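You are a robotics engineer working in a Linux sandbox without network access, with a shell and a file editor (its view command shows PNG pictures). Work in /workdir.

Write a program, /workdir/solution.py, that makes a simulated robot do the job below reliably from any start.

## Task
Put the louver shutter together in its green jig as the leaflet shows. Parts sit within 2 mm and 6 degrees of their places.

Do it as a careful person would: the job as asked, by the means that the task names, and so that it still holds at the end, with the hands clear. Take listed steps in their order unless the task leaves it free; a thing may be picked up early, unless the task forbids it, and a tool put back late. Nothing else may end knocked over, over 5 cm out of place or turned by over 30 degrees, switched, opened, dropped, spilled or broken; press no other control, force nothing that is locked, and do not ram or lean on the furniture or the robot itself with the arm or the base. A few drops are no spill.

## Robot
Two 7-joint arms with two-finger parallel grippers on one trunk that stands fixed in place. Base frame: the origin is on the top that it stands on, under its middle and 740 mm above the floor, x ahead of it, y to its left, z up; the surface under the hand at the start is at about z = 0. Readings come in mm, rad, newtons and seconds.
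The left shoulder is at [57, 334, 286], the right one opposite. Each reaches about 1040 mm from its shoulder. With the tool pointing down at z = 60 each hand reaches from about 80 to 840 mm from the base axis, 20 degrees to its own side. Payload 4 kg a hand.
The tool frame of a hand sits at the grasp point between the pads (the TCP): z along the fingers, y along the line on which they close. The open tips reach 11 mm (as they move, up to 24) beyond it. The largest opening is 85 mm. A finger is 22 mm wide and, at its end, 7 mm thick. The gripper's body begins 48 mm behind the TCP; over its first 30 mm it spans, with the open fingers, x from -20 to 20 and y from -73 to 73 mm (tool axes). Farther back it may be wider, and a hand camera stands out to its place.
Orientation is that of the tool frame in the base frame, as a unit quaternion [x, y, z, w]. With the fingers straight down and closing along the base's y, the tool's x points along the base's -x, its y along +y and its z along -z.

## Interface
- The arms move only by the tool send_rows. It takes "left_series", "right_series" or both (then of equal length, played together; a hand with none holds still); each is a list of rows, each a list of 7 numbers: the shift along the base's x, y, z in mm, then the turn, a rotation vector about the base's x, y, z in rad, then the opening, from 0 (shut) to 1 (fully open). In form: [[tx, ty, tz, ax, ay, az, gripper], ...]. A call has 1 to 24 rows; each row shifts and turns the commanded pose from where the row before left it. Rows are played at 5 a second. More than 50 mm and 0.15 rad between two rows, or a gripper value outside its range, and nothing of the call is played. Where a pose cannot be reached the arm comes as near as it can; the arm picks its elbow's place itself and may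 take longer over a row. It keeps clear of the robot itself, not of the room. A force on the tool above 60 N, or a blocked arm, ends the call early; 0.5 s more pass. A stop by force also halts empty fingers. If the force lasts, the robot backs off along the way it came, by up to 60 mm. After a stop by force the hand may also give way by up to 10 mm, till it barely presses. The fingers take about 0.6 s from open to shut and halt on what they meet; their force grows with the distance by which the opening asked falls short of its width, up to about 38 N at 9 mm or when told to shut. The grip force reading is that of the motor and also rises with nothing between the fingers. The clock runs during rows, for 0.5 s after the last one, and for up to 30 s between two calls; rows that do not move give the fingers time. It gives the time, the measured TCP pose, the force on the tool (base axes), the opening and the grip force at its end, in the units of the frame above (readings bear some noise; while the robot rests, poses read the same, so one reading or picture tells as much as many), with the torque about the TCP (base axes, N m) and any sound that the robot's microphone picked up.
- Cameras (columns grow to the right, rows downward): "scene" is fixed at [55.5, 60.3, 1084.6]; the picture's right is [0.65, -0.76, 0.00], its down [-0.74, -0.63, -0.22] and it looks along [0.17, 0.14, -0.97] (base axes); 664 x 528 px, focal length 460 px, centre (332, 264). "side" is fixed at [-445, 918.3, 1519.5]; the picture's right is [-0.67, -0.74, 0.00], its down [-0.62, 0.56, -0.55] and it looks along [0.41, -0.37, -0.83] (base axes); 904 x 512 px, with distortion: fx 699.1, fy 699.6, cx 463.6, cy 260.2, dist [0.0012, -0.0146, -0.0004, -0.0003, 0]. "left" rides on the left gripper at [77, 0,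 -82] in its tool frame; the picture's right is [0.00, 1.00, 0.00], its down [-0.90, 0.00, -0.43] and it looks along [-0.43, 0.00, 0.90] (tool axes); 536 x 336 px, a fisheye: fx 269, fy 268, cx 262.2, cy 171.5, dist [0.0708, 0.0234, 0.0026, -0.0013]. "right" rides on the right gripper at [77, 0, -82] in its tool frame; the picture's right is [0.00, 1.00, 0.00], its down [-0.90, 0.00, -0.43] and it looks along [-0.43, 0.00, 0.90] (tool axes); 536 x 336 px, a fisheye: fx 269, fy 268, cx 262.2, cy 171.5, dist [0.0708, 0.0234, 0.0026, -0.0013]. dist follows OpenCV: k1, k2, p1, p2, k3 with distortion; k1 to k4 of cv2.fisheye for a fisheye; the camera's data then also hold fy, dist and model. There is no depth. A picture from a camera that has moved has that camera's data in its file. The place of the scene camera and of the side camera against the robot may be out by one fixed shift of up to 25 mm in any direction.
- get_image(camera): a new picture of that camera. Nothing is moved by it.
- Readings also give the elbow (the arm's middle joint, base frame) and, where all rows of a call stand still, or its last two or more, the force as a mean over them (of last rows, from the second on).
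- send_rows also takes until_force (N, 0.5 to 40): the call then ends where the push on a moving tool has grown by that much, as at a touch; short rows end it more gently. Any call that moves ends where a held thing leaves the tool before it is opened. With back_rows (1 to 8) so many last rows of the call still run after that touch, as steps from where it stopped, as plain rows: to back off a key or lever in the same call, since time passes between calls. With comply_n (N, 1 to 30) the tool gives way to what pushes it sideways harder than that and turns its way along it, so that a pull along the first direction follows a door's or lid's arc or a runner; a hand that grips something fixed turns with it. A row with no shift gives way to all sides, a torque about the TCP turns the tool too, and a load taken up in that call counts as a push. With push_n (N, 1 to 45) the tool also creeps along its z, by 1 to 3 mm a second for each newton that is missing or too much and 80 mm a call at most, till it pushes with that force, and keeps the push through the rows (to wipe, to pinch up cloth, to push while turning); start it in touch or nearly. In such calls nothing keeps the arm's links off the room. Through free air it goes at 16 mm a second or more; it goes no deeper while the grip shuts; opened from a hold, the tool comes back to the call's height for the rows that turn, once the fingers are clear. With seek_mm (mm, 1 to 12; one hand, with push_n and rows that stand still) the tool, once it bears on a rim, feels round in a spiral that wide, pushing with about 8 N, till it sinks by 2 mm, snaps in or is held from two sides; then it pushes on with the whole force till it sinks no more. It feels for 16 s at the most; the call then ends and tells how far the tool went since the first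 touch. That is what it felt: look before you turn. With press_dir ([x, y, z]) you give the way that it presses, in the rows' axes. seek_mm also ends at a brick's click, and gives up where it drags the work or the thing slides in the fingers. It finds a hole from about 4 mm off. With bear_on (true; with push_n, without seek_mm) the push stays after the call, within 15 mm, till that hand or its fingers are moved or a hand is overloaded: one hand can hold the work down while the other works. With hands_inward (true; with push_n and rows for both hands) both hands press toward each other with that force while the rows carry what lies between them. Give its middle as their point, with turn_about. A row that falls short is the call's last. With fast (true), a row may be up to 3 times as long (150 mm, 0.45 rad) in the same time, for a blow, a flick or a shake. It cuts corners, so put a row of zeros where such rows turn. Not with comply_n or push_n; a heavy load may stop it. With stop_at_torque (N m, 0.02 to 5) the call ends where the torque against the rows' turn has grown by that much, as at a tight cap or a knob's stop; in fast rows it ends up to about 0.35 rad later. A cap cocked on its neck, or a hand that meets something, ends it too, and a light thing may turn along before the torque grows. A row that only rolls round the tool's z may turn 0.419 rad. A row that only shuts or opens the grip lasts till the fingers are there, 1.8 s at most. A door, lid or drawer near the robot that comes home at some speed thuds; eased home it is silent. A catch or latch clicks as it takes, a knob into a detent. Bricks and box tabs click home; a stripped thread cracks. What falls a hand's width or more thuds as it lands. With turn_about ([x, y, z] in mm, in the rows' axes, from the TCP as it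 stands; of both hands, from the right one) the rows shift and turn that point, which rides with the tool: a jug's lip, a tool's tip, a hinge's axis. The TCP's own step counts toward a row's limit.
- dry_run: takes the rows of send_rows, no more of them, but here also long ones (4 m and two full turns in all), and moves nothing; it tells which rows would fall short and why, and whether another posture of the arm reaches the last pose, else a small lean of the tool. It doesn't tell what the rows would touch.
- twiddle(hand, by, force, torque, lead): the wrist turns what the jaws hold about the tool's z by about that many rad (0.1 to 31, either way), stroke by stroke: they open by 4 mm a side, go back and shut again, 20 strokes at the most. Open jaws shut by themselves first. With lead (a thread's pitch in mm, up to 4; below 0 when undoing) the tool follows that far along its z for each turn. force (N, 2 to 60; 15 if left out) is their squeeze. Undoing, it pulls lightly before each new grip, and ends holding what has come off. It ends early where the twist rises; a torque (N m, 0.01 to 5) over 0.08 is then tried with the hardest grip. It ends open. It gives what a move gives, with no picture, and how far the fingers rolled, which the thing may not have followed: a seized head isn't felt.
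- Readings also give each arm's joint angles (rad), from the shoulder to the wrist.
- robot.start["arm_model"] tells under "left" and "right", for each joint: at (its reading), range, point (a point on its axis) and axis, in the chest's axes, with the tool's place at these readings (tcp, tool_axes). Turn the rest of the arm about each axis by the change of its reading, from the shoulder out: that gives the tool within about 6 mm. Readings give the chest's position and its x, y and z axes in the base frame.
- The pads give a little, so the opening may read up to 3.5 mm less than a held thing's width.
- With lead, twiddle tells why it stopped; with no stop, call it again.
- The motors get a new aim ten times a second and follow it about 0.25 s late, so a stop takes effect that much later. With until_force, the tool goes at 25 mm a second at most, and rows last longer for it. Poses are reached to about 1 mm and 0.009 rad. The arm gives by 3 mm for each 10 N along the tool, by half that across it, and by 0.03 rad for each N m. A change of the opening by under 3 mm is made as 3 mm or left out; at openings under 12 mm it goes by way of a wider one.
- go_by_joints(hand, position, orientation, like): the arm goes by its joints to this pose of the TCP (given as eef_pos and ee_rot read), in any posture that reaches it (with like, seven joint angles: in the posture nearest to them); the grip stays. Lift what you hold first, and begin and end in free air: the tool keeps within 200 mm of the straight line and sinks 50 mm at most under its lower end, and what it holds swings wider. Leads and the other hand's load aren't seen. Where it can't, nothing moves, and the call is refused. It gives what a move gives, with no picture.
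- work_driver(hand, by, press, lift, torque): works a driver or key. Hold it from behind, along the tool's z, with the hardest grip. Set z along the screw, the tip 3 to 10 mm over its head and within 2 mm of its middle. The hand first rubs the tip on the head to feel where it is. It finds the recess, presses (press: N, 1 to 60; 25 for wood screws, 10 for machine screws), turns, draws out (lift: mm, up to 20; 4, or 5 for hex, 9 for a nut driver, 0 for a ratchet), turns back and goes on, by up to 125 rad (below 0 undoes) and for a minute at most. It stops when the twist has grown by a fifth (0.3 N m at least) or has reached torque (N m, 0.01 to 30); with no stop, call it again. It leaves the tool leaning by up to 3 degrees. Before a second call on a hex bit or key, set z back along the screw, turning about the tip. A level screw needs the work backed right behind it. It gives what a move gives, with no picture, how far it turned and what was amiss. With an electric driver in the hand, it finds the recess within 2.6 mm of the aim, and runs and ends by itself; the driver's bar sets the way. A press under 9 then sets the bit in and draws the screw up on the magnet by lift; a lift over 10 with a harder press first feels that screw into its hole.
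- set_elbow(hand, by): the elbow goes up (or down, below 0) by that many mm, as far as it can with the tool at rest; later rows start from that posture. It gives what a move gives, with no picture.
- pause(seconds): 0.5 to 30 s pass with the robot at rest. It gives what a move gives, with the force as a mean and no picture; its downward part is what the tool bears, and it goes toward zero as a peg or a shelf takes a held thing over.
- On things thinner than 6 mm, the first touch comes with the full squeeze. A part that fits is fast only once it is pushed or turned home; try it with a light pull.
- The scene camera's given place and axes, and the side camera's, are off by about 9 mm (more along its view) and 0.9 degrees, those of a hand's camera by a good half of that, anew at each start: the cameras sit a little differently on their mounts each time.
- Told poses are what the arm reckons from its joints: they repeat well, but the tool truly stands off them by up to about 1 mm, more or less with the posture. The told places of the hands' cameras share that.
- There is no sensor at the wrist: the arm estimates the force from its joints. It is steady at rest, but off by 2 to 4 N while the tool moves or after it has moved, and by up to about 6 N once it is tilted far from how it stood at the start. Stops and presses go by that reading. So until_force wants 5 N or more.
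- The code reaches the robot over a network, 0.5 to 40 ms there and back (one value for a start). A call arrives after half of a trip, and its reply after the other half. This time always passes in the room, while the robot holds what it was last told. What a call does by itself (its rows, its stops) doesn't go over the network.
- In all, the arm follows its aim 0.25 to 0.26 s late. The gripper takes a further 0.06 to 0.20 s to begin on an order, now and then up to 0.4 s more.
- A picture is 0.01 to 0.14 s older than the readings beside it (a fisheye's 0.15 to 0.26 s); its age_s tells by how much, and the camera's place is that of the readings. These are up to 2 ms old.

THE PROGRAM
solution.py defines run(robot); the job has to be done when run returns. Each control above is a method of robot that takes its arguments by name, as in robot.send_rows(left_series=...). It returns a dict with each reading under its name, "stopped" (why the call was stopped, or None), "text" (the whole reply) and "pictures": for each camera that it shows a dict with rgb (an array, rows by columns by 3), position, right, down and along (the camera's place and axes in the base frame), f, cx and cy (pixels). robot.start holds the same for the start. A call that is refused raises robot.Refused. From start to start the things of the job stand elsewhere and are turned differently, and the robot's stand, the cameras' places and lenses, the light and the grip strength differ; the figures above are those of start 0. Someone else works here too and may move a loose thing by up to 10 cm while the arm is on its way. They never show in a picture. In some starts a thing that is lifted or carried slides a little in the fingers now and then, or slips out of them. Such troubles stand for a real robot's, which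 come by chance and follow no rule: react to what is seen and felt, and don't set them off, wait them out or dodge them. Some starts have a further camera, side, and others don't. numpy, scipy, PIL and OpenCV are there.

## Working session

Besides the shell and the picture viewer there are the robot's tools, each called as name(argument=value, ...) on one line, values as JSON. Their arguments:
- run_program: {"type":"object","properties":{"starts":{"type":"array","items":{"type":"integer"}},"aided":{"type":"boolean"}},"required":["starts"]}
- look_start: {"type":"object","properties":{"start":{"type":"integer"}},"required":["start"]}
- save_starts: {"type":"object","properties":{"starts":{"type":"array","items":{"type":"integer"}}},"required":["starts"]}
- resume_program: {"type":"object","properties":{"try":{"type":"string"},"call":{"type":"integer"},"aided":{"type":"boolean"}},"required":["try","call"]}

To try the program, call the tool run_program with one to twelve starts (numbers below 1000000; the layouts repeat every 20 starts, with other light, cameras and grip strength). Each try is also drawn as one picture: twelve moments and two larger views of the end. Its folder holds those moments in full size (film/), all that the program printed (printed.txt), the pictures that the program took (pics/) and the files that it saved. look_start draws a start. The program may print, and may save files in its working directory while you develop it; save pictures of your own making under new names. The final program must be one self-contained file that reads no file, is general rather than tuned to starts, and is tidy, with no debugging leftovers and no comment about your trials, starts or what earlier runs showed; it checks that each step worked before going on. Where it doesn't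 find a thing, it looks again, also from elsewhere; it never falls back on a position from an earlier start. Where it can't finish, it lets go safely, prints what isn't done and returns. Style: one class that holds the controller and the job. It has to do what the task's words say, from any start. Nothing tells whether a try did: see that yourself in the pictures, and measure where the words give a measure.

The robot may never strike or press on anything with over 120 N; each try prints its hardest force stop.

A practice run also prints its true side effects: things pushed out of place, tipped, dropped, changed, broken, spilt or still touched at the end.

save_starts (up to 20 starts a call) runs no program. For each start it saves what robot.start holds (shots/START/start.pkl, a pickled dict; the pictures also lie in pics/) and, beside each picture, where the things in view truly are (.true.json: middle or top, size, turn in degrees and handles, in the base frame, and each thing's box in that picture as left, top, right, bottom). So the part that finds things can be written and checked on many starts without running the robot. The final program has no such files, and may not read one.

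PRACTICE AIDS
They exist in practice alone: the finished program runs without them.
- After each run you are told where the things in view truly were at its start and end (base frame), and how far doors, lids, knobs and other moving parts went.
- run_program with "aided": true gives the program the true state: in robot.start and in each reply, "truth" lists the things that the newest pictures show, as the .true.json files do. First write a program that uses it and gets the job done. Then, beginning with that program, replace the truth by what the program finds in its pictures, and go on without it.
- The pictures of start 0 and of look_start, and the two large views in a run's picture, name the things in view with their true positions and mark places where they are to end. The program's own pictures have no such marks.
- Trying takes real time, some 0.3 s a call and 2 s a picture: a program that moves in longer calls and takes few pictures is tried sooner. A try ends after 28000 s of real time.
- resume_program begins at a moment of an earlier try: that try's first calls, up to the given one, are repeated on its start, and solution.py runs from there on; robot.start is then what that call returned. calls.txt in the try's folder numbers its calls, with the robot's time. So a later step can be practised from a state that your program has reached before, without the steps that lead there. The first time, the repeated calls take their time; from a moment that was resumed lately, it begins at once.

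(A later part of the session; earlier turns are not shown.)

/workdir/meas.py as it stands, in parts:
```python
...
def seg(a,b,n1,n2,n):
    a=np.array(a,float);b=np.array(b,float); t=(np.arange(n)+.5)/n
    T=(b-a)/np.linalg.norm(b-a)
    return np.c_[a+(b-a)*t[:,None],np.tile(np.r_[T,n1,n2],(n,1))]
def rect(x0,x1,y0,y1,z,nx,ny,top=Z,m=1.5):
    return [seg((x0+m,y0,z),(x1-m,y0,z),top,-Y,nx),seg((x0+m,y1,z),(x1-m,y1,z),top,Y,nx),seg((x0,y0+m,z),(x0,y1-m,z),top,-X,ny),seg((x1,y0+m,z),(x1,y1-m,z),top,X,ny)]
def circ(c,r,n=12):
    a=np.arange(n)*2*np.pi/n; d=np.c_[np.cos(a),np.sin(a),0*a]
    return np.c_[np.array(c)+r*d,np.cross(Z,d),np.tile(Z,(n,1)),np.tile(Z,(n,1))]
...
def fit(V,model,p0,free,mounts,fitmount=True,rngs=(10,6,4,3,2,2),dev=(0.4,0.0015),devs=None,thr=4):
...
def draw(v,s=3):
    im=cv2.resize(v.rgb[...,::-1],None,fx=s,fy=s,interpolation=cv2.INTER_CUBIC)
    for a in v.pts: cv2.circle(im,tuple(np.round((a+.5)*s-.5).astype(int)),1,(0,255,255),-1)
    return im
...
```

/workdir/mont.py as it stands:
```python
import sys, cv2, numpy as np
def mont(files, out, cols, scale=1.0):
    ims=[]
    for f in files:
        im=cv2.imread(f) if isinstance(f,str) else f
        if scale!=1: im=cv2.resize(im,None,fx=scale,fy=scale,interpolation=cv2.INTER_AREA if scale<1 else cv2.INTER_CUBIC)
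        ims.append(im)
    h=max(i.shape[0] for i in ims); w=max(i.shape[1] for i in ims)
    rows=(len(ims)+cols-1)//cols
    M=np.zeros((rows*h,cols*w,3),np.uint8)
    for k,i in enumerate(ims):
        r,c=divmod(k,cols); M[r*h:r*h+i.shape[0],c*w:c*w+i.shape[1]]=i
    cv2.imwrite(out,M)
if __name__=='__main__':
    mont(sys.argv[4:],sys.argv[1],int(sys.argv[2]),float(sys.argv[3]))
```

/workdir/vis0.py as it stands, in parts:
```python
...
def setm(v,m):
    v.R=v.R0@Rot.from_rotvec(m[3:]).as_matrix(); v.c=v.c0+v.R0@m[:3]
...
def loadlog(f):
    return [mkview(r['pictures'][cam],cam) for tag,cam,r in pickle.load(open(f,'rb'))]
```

View /workdir/v/a.jpg

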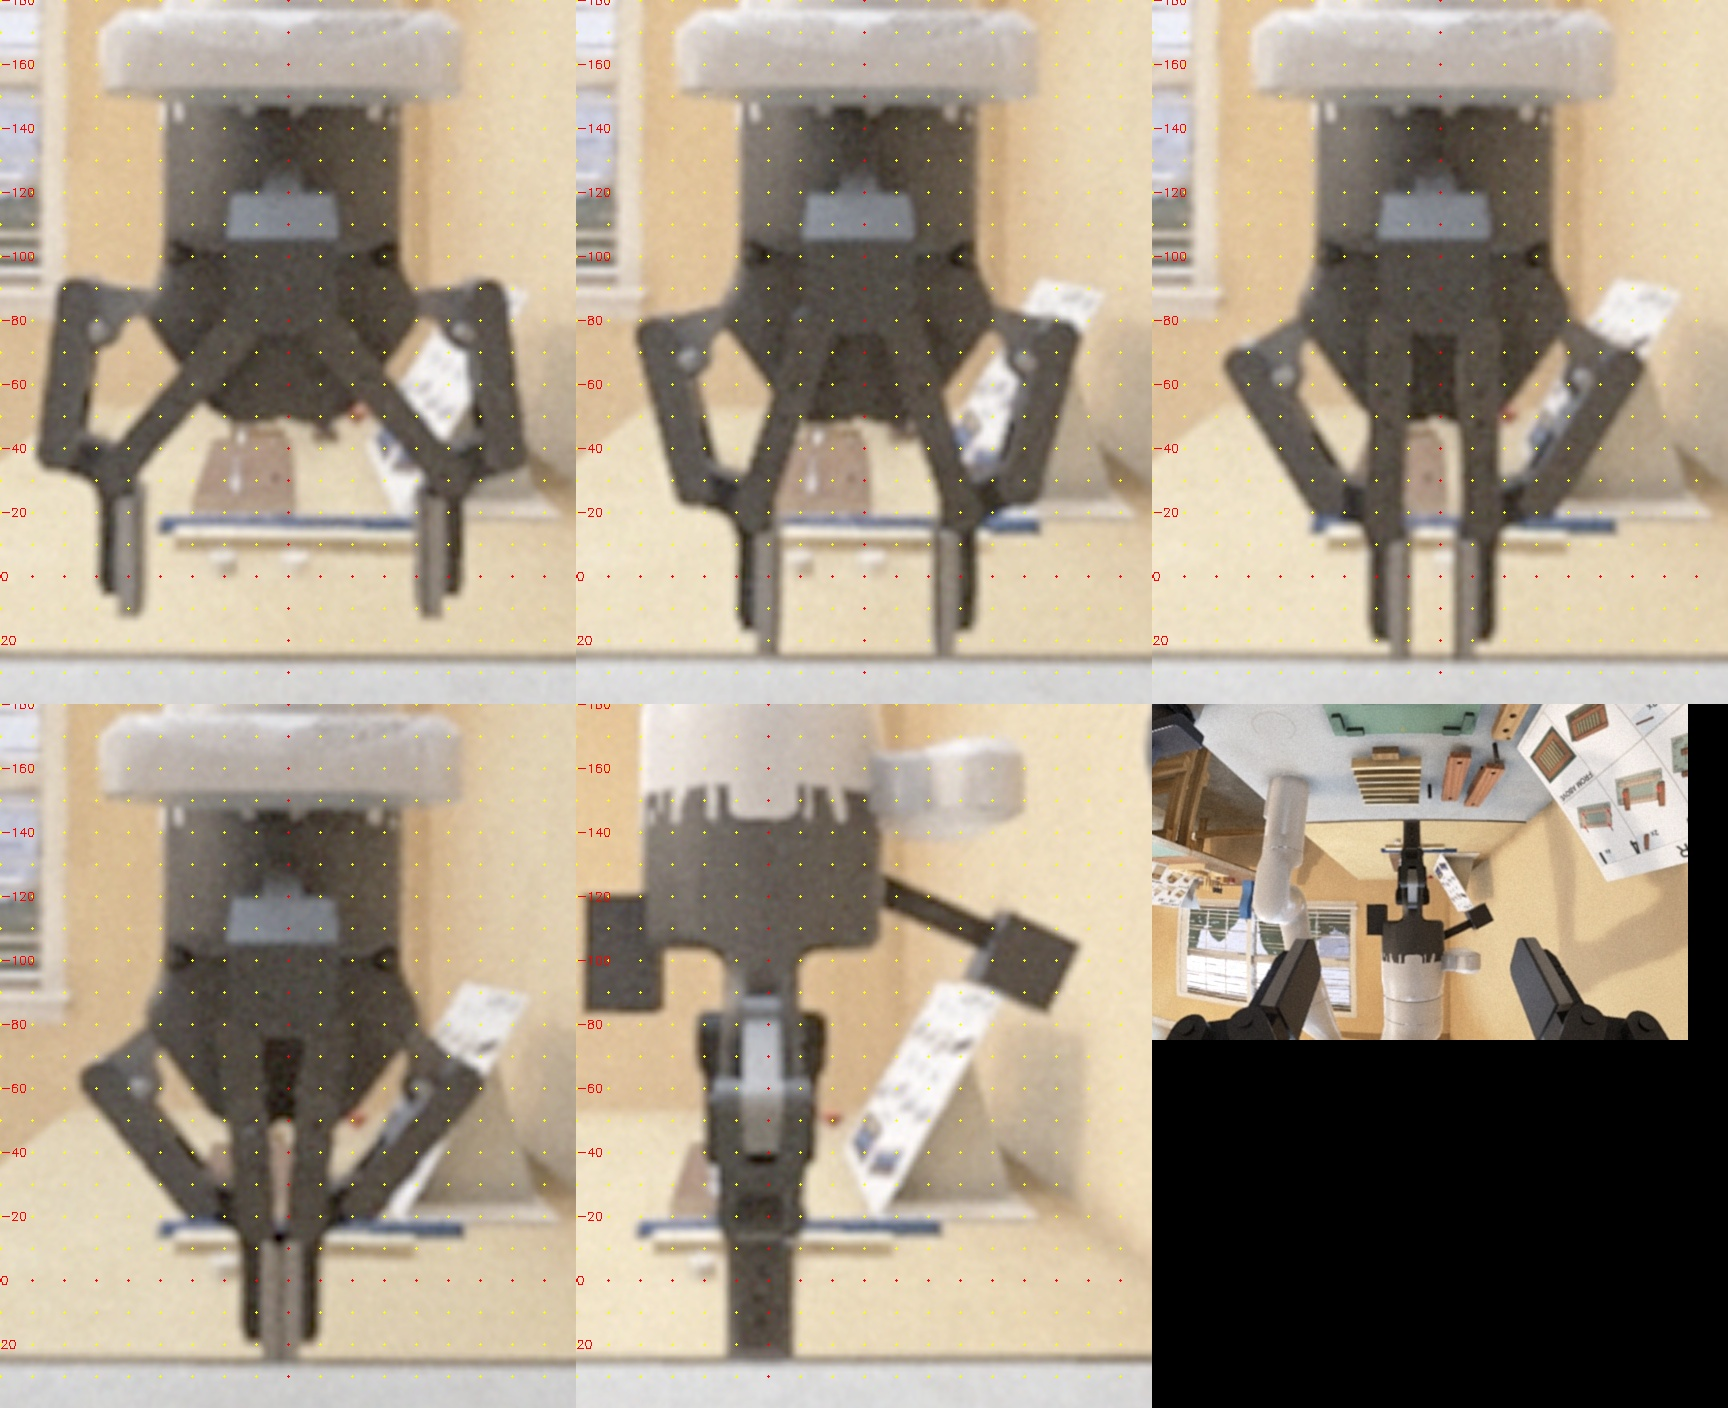

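View /workdir/v/b.jpg

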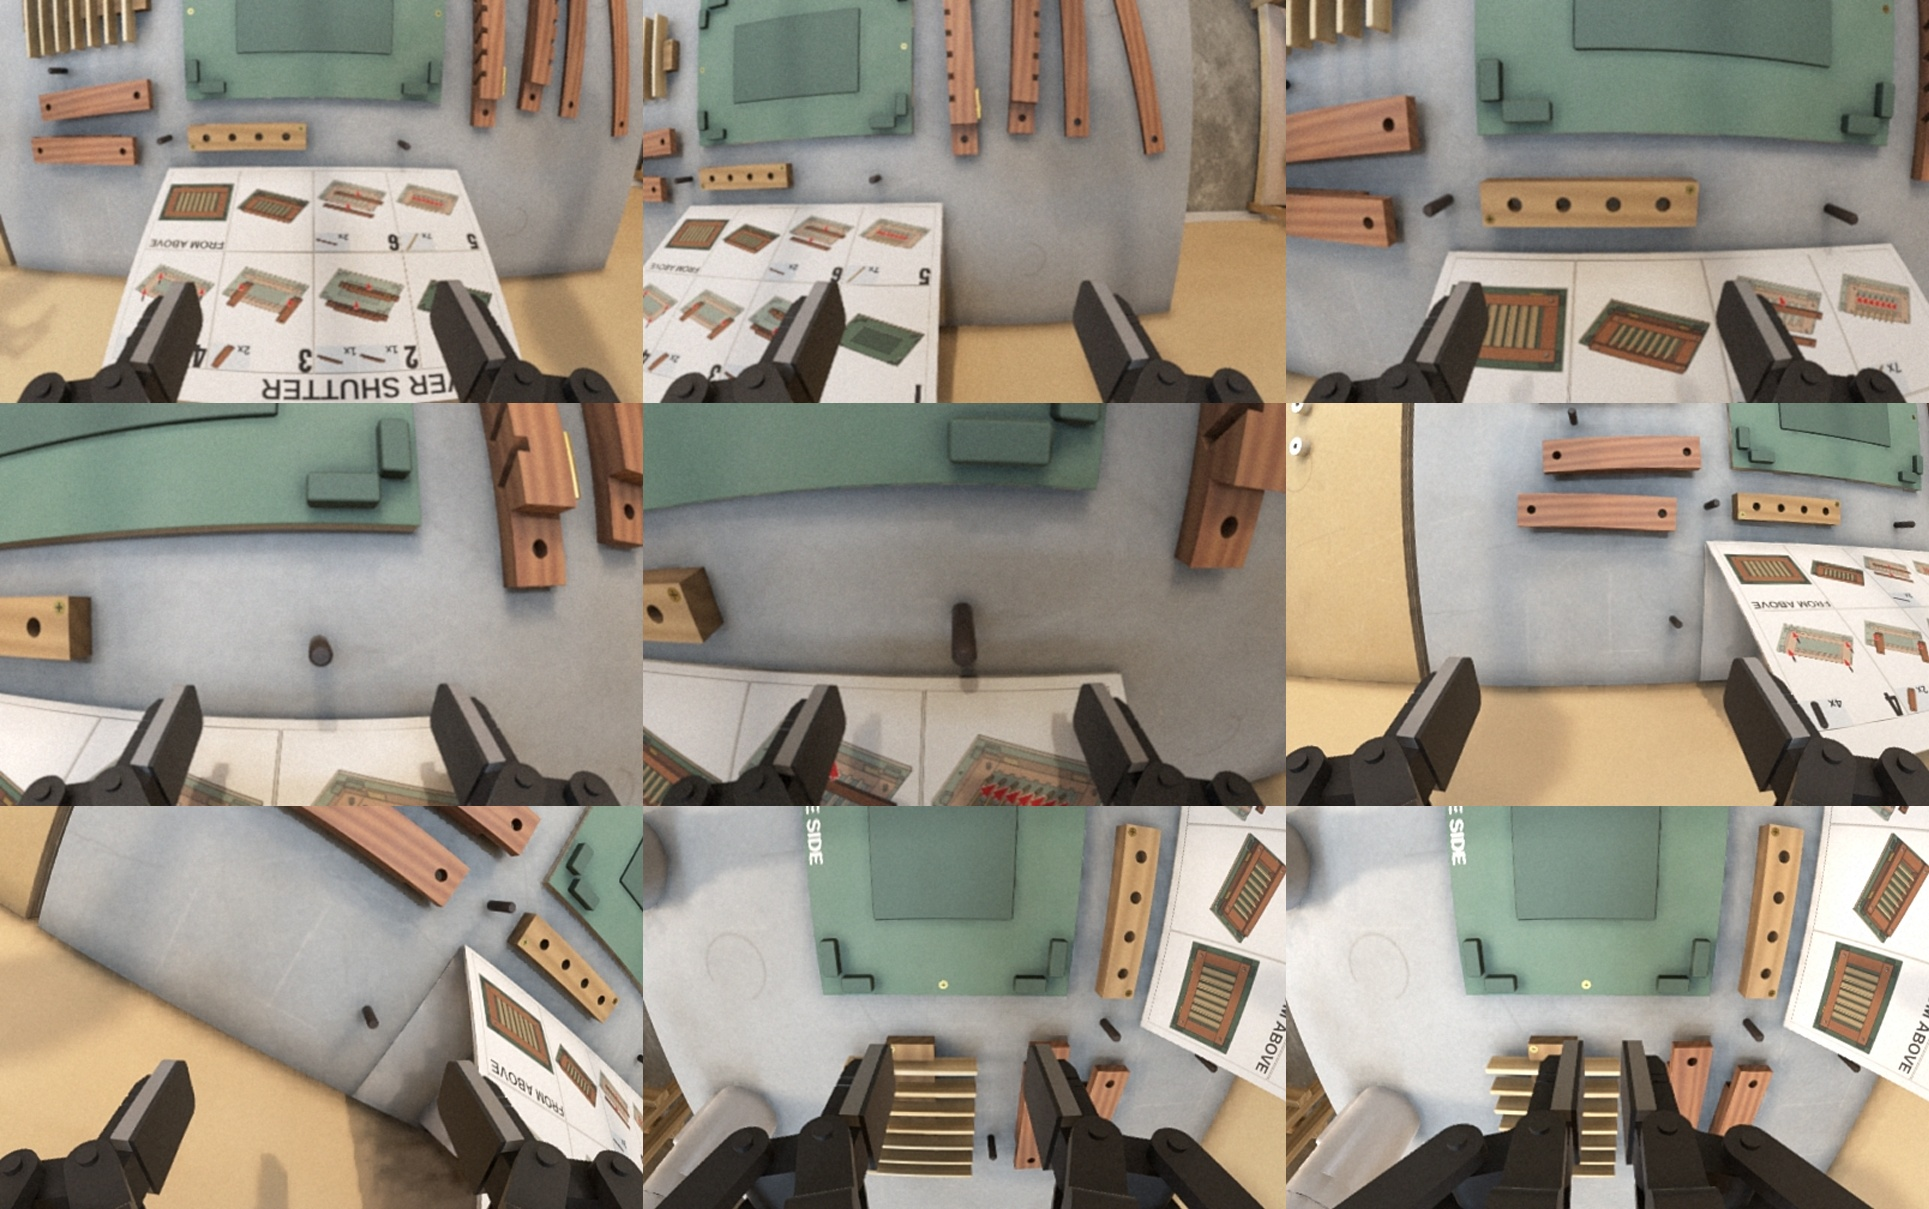

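```bash
cd /workdir; cat > m5.py <<'E'
from meas import *
from mont import mont
import io,contextlib
V=loadlog('runs/006_start3/log.pkl'); pj,mounts=pickle.load(open('jig2.pkl','rb'))
V4=loadlog('runs/004_start3/log.pkl')
J=V[:4]+V[9:13]
pj['h']=12
with contextlib.redirect_stdout(io.StringIO()) as o:
    p,D=fit(J,jig,pj,['x','y','yaw'],mounts,rngs=(3,2,2))
print(mounts)
for v in V: setm(v,mounts[v.hand])
def ray(v,u,w):
    a=(np.array([u,w])-v.pp)/v.f; td=np.linalg.norm(a); t=td
    for _ in range(20): t=td/(1+v.k[0]*t**2+v.k[1]*t**4+v.k[2]*t**6+v.k[3]*t**8)
    return v.R@np.r_[a/td*np.sin(t),np.cos(t)]
def onz(v,u,w,z): d=ray(v,u,w); return v.c+d*(z-v.c[2])/d[2]
print(onz(V[4],170/1.2,167/1.2,0),onz(V[4],457/1.2,168/1.2,0),onz(V[14],(466-0)/1.2,(946-806)/1.2,0),onz(V[14],358/1.2,(1100-806)/1.2,0))
def leaf(p):
    t=np.radians(p['tilt']); up=np.array([np.sin(t),0,np.cos(t)]); n=np.array([-np.cos(t),0,np.sin(t)]); w=p['w']; L=p['len']; b=Z*p['b']
    return np.concatenate([seg(-w*Y+b,w*Y+b,n,n,40),seg(-w*Y+b,-w*Y+b+L*up,n,n,40),seg(w*Y+b,w*Y+b+L*up,n,n,40),seg(-w*Y+b+L*up,w*Y+b+L*up,n,n,40)]),[]
def blk(p):
    return np.concatenate(rect(-p['w'],p['w'],-p['L'],p['L'],p['H'],6,20)+[circ((0,k*p['pitch'],p['H']),p['hr']) for k in (-1.5,-.5,.5,1.5)]),[]
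out=[]
def go(name,idx,model,p,show,first,r=(7,5,3)):
    W=[V[i] for i in idx]
    with contextlib.redirect_stdout(io.StringIO()) as o:
        p,D=fit(W,model,p,first,mounts,False,rngs=r,dev=(.2,.0005))
        p,D=fit(W,model,p,[k for k in p if k!='z'],mounts,False,rngs=(3,2,2),dev=(.3,.0007))
    print(name,o.getvalue().split('\n')[-2],{k:round(float(x),2) for k,x in p.items()}); out.extend(draw(V[s],1.2) for s in show)
go('leaf',[4,5,6,13,14,23,18],leaf,dict(x=562,y=20,z=0,yaw=0,w=205,tilt=35,len=300,b=2),[4,5,13,14,23],['x','y','w','tilt'],(20,12,8,5))
go('block',[4,6,13,14,18,1,2],blk,dict(x=509,y=-72,z=0,yaw=0,w=18,L=80,H=24,pitch=36,hr=5),[6],['x','y','H','L'])
mont(out,'v/a.jpg',3)
E
time python3 m5.py
```

```text
{'left': array([-1.21354790e+00, -3.92147286e+00,  5.22511627e+00, -1.20134300e-03,
        8.02334697e-03,  1.95535796e-03]), 'right': array([-5.66925388e-02,  5.87929317e+00,  1.09655175e+01, -4.64274321e-03,
        2.03503163e-03, -4.14507998e-03])}
[ 550.38000843 -190.11943466    0.        ] [550.20670092 234.46137944   0.        ] [ 551.62129261 -182.5905723     0.        ] [ 747.2198281  -180.08494694    0.        ]
leaf 2 477 med 0.190 {'x': 550.96, 'y': 20.46, 'z': 0.0, 'yaw': -0.13, 'w': 210.47, 'tilt': 29.92, 'len': 300.55, 'b': 4.86}
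block 2 569 med 0.123 {'x': 506.64, 'y': -70.09, 'z': 0.0, 'yaw': -0.17, 'w': 17.15, 'L': 79.96, 'H': 20.41, 'pitch': 35.98, 'hr': 5.07}
real	0m5.052s
user	0m9.207s
sys	0m0.096s
```

View /workdir/v/a.jpg

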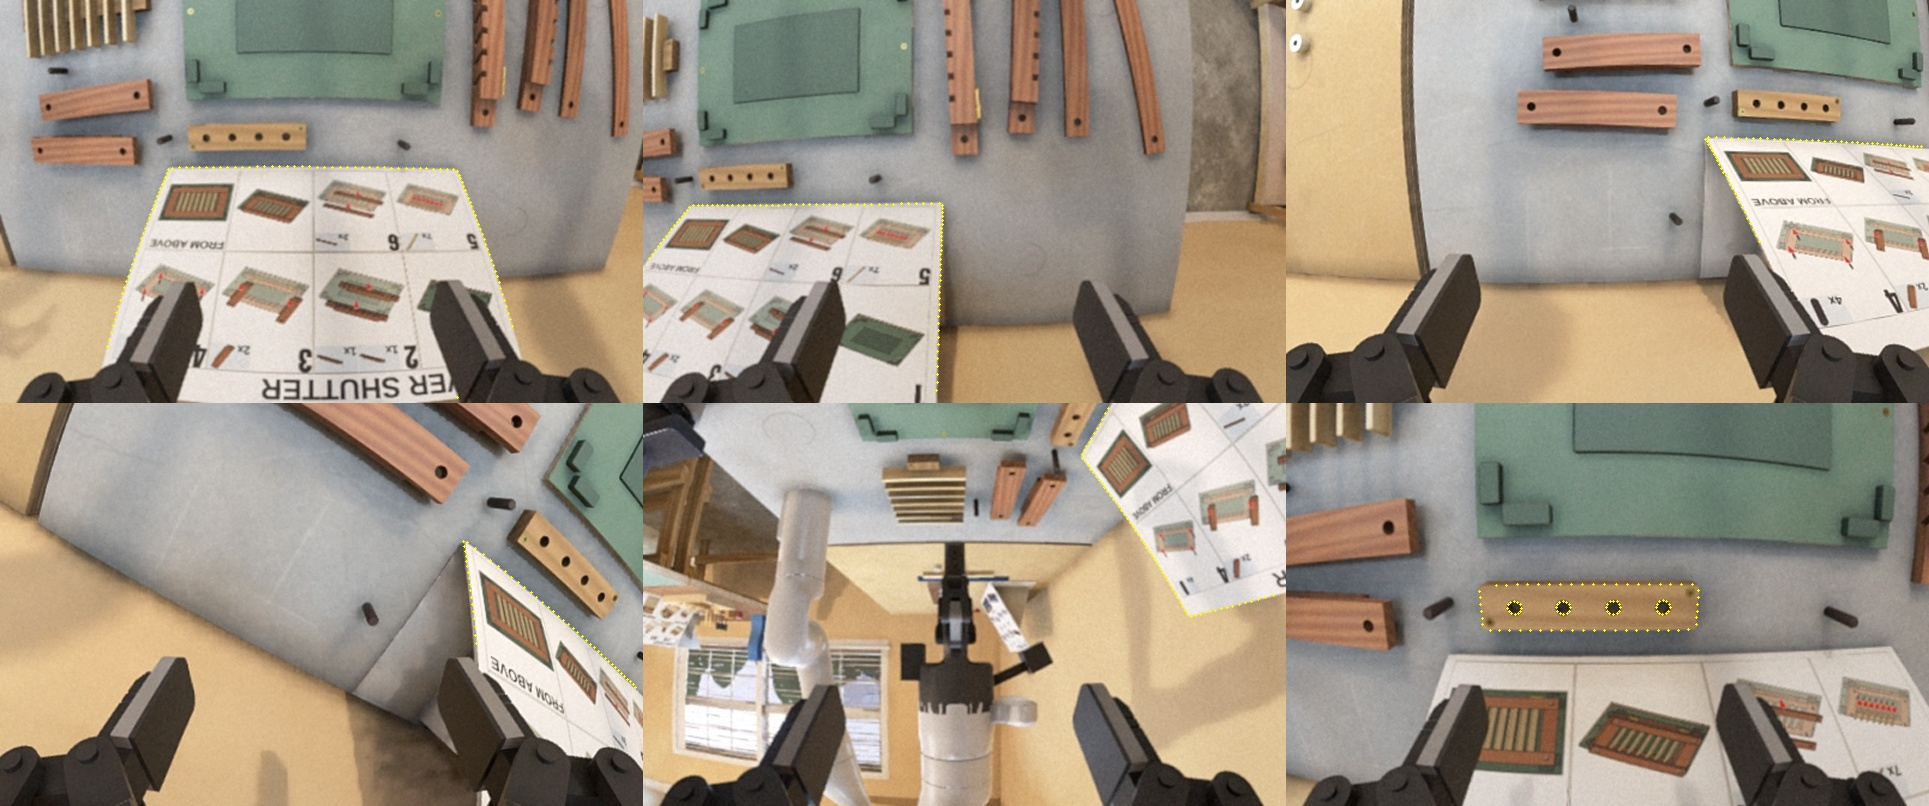

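```bash
cd /workdir; df -h . | tail -1; cat > c1.py <<'E'
import numpy as np, cv2, pickle
from mont import mont
ims=[];pl=np.zeros((600,600,3),np.uint8)
for s in range(40):
    d=pickle.load(open(f'shots/{s}/start.pkl','rb'))
    for h in ('left','right'):
        rgb=d['pictures'][h]['rgb']; im=cv2.GaussianBlur(rgb.astype(np.float32),(0,0),1)+4
        a=np.log(im[...,0]/im[...,1]); b=np.log(im[...,2]/im[...,1]); L=im.mean(2)
        m=(abs(a)<.15)&(abs(b)<.15)&(L>90)
        a0,b0=np.median(a[m]),np.median(b[m])
        noise=np.median(abs(cv2.Laplacian(rgb[...,1].astype(np.float32),-1)))/.6745/np.sqrt(20)
        if h=='left': print(s,'%.2f %.2f L%.0f n%.1f'%(a0,b0,np.median(L[m]),noise),end=' | ')
        k=np.random.rand(*a.shape)<.03; k&=L>50
        u=((a[k]-a0)*400+200).astype(int).clip(0,599); v=((b[k]-b0)*400+400).astype(int).clip(0,599)
        pl[v,u]=np.clip(rgb[k][:,::-1]*1.3,0,255)
        if s%2==0 and h=='right': ims.append(rgb[...,::-1])
for x in range(0,600,40): cv2.line(pl,(x,595),(x,599),(255,255,255)); cv2.line(pl,(0,x),(4,x),(255,255,255))
cv2.circle(pl,(200,400),3,(0,0,255),-1)
mont(ims,'v/a.jpg',5,.7); cv2.imwrite('v/b.png',pl)
E
python3 c1.py
```

```text
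/dev/vda        252G  1.7G   80G   2% /
0 0.03 -0.06 L155 n1.0 | 1 0.05 -0.08 L133 n1.0 | 2 0.01 -0.02 L144 n1.3 | 3 0.04 -0.05 L158 n2.0 | 4 0.03 -0.07 L147 n1.7 | 5 0.04 -0.06 L151 n1.7 | 6 0.04 -0.05 L159 n1.0 | 7 0.03 -0.11 L145 n1.3 | 8 0.04 -0.06 L141 n1.0 | 9 0.04 -0.06 L129 n1.3 | 10 0.04 -0.08 L146 n1.0 | 11 0.06 -0.08 L181 n1.3 | 12 0.01 -0.05 L140 n1.3 | 13 0.06 -0.08 L153 n1.0 | 14 0.05 -0.08 L124 n1.3 | 15 0.03 -0.06 L161 n2.0 | 16 0.01 -0.03 L172 n1.3 | 17 0.07 -0.10 L160 n1.0 | 18 0.03 -0.08 L160 n1.0 | 19 0.03 -0.06 L177 n1.7 | 20 0.07 -0.09 L146 n0.7 | 21 0.05 -0.06 L154 n0.7 | 22 0.02 -0.06 L175 n1.7 | 23 0.04 -0.08 L141 n1.0 | 24 0.04 -0.04 L149 n1.0 | 25 0.05 -0.09 L153 n1.0 | 26 0.03 -0.06 L133 n1.7 | 27 0.05 -0.07 L152 n1.0 | 28 0.05 -0.07 L128 n1.0 | 29 0.01 -0.04 L158 n1.3 | 30 0.10 -0.10 L158 n1.0 | 31 0.03 -0.05 L150 n1.7 | 32 0.08 -0.08 L160 n1.3 | 33 0.06 -0.07 L149 n1.0 | 34 0.02 -0.05 L164 n1.0 | 35 -0.03 -0.03 L172 n1.3 | 36 0.00 -0.04 L157 n1.3 | 37 0.03 -0.05 L141 n1.3 | 38 0.04 -0.05 L164 n1.0 | 39 0.01 -0.07 L167 n0.7 | 
```

View /workdir/v/a.jpg

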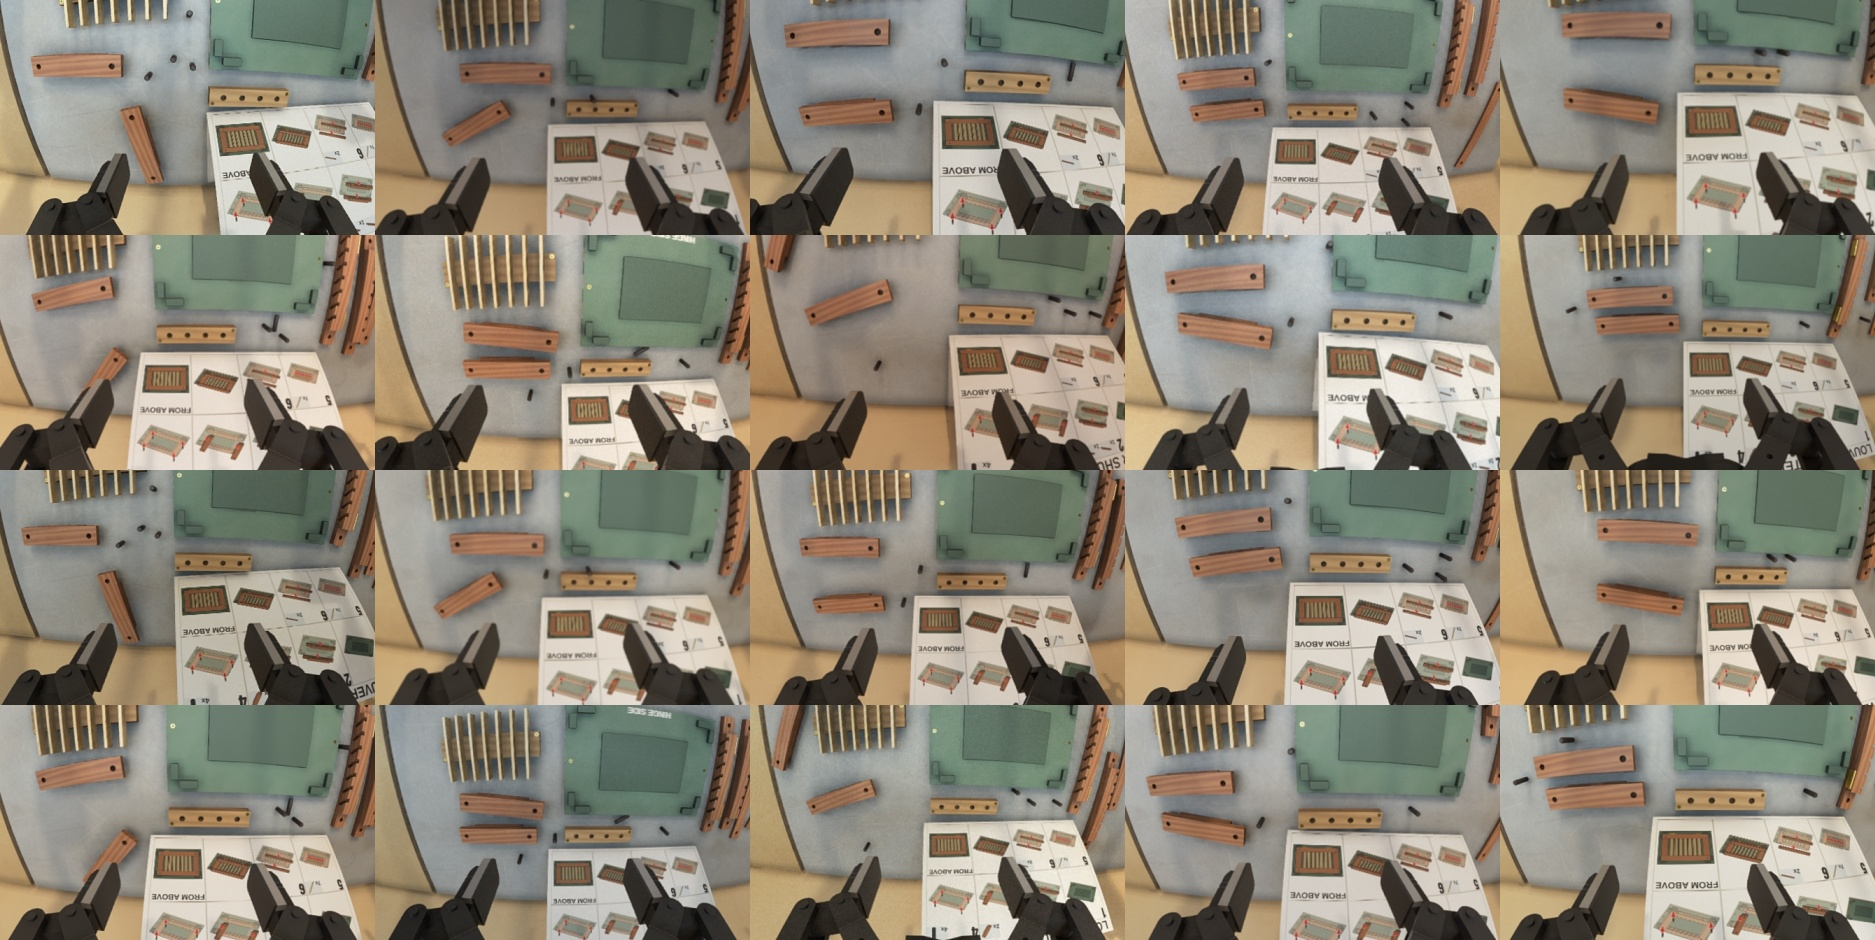

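View /workdir/v/b.png

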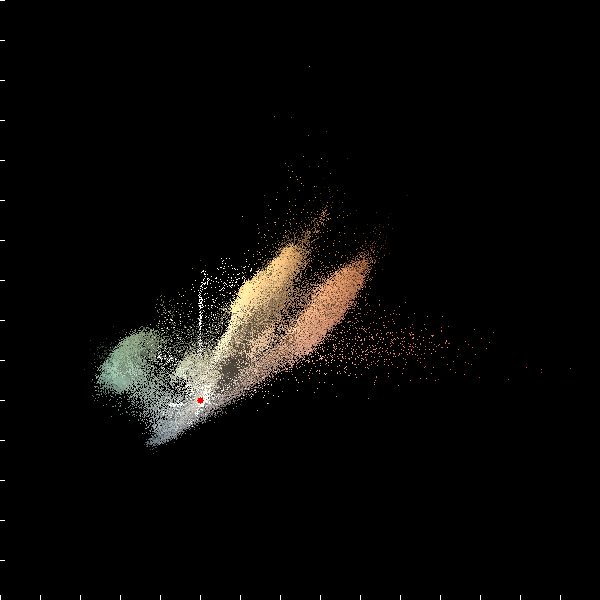

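```bash
cd /workdir; python3 mont.py v/a.jpg 2 1 shots/{1,11,5,9}/pics/000_side.png; python3 - <<'E'
import pickle,json
for s in (1,11,5,9):
    p=pickle.load(open(f'/workdir/shots/{s}/start.pkl','rb'))['pictures']['side']; print(p['position'],p['along'])
E
```

```text
[-125.2 -241.   950.3] [ 0.4299  0.383  -0.8176]
[-145.1  493.1  970.2] [ 0.3642 -0.4615 -0.8089]
[-175.5 -324.7  958.8] [ 0.4234  0.4451 -0.789 ]
[ -35.1 1038.7  504.2] [ 0.3806 -0.8036 -0.4576]
```

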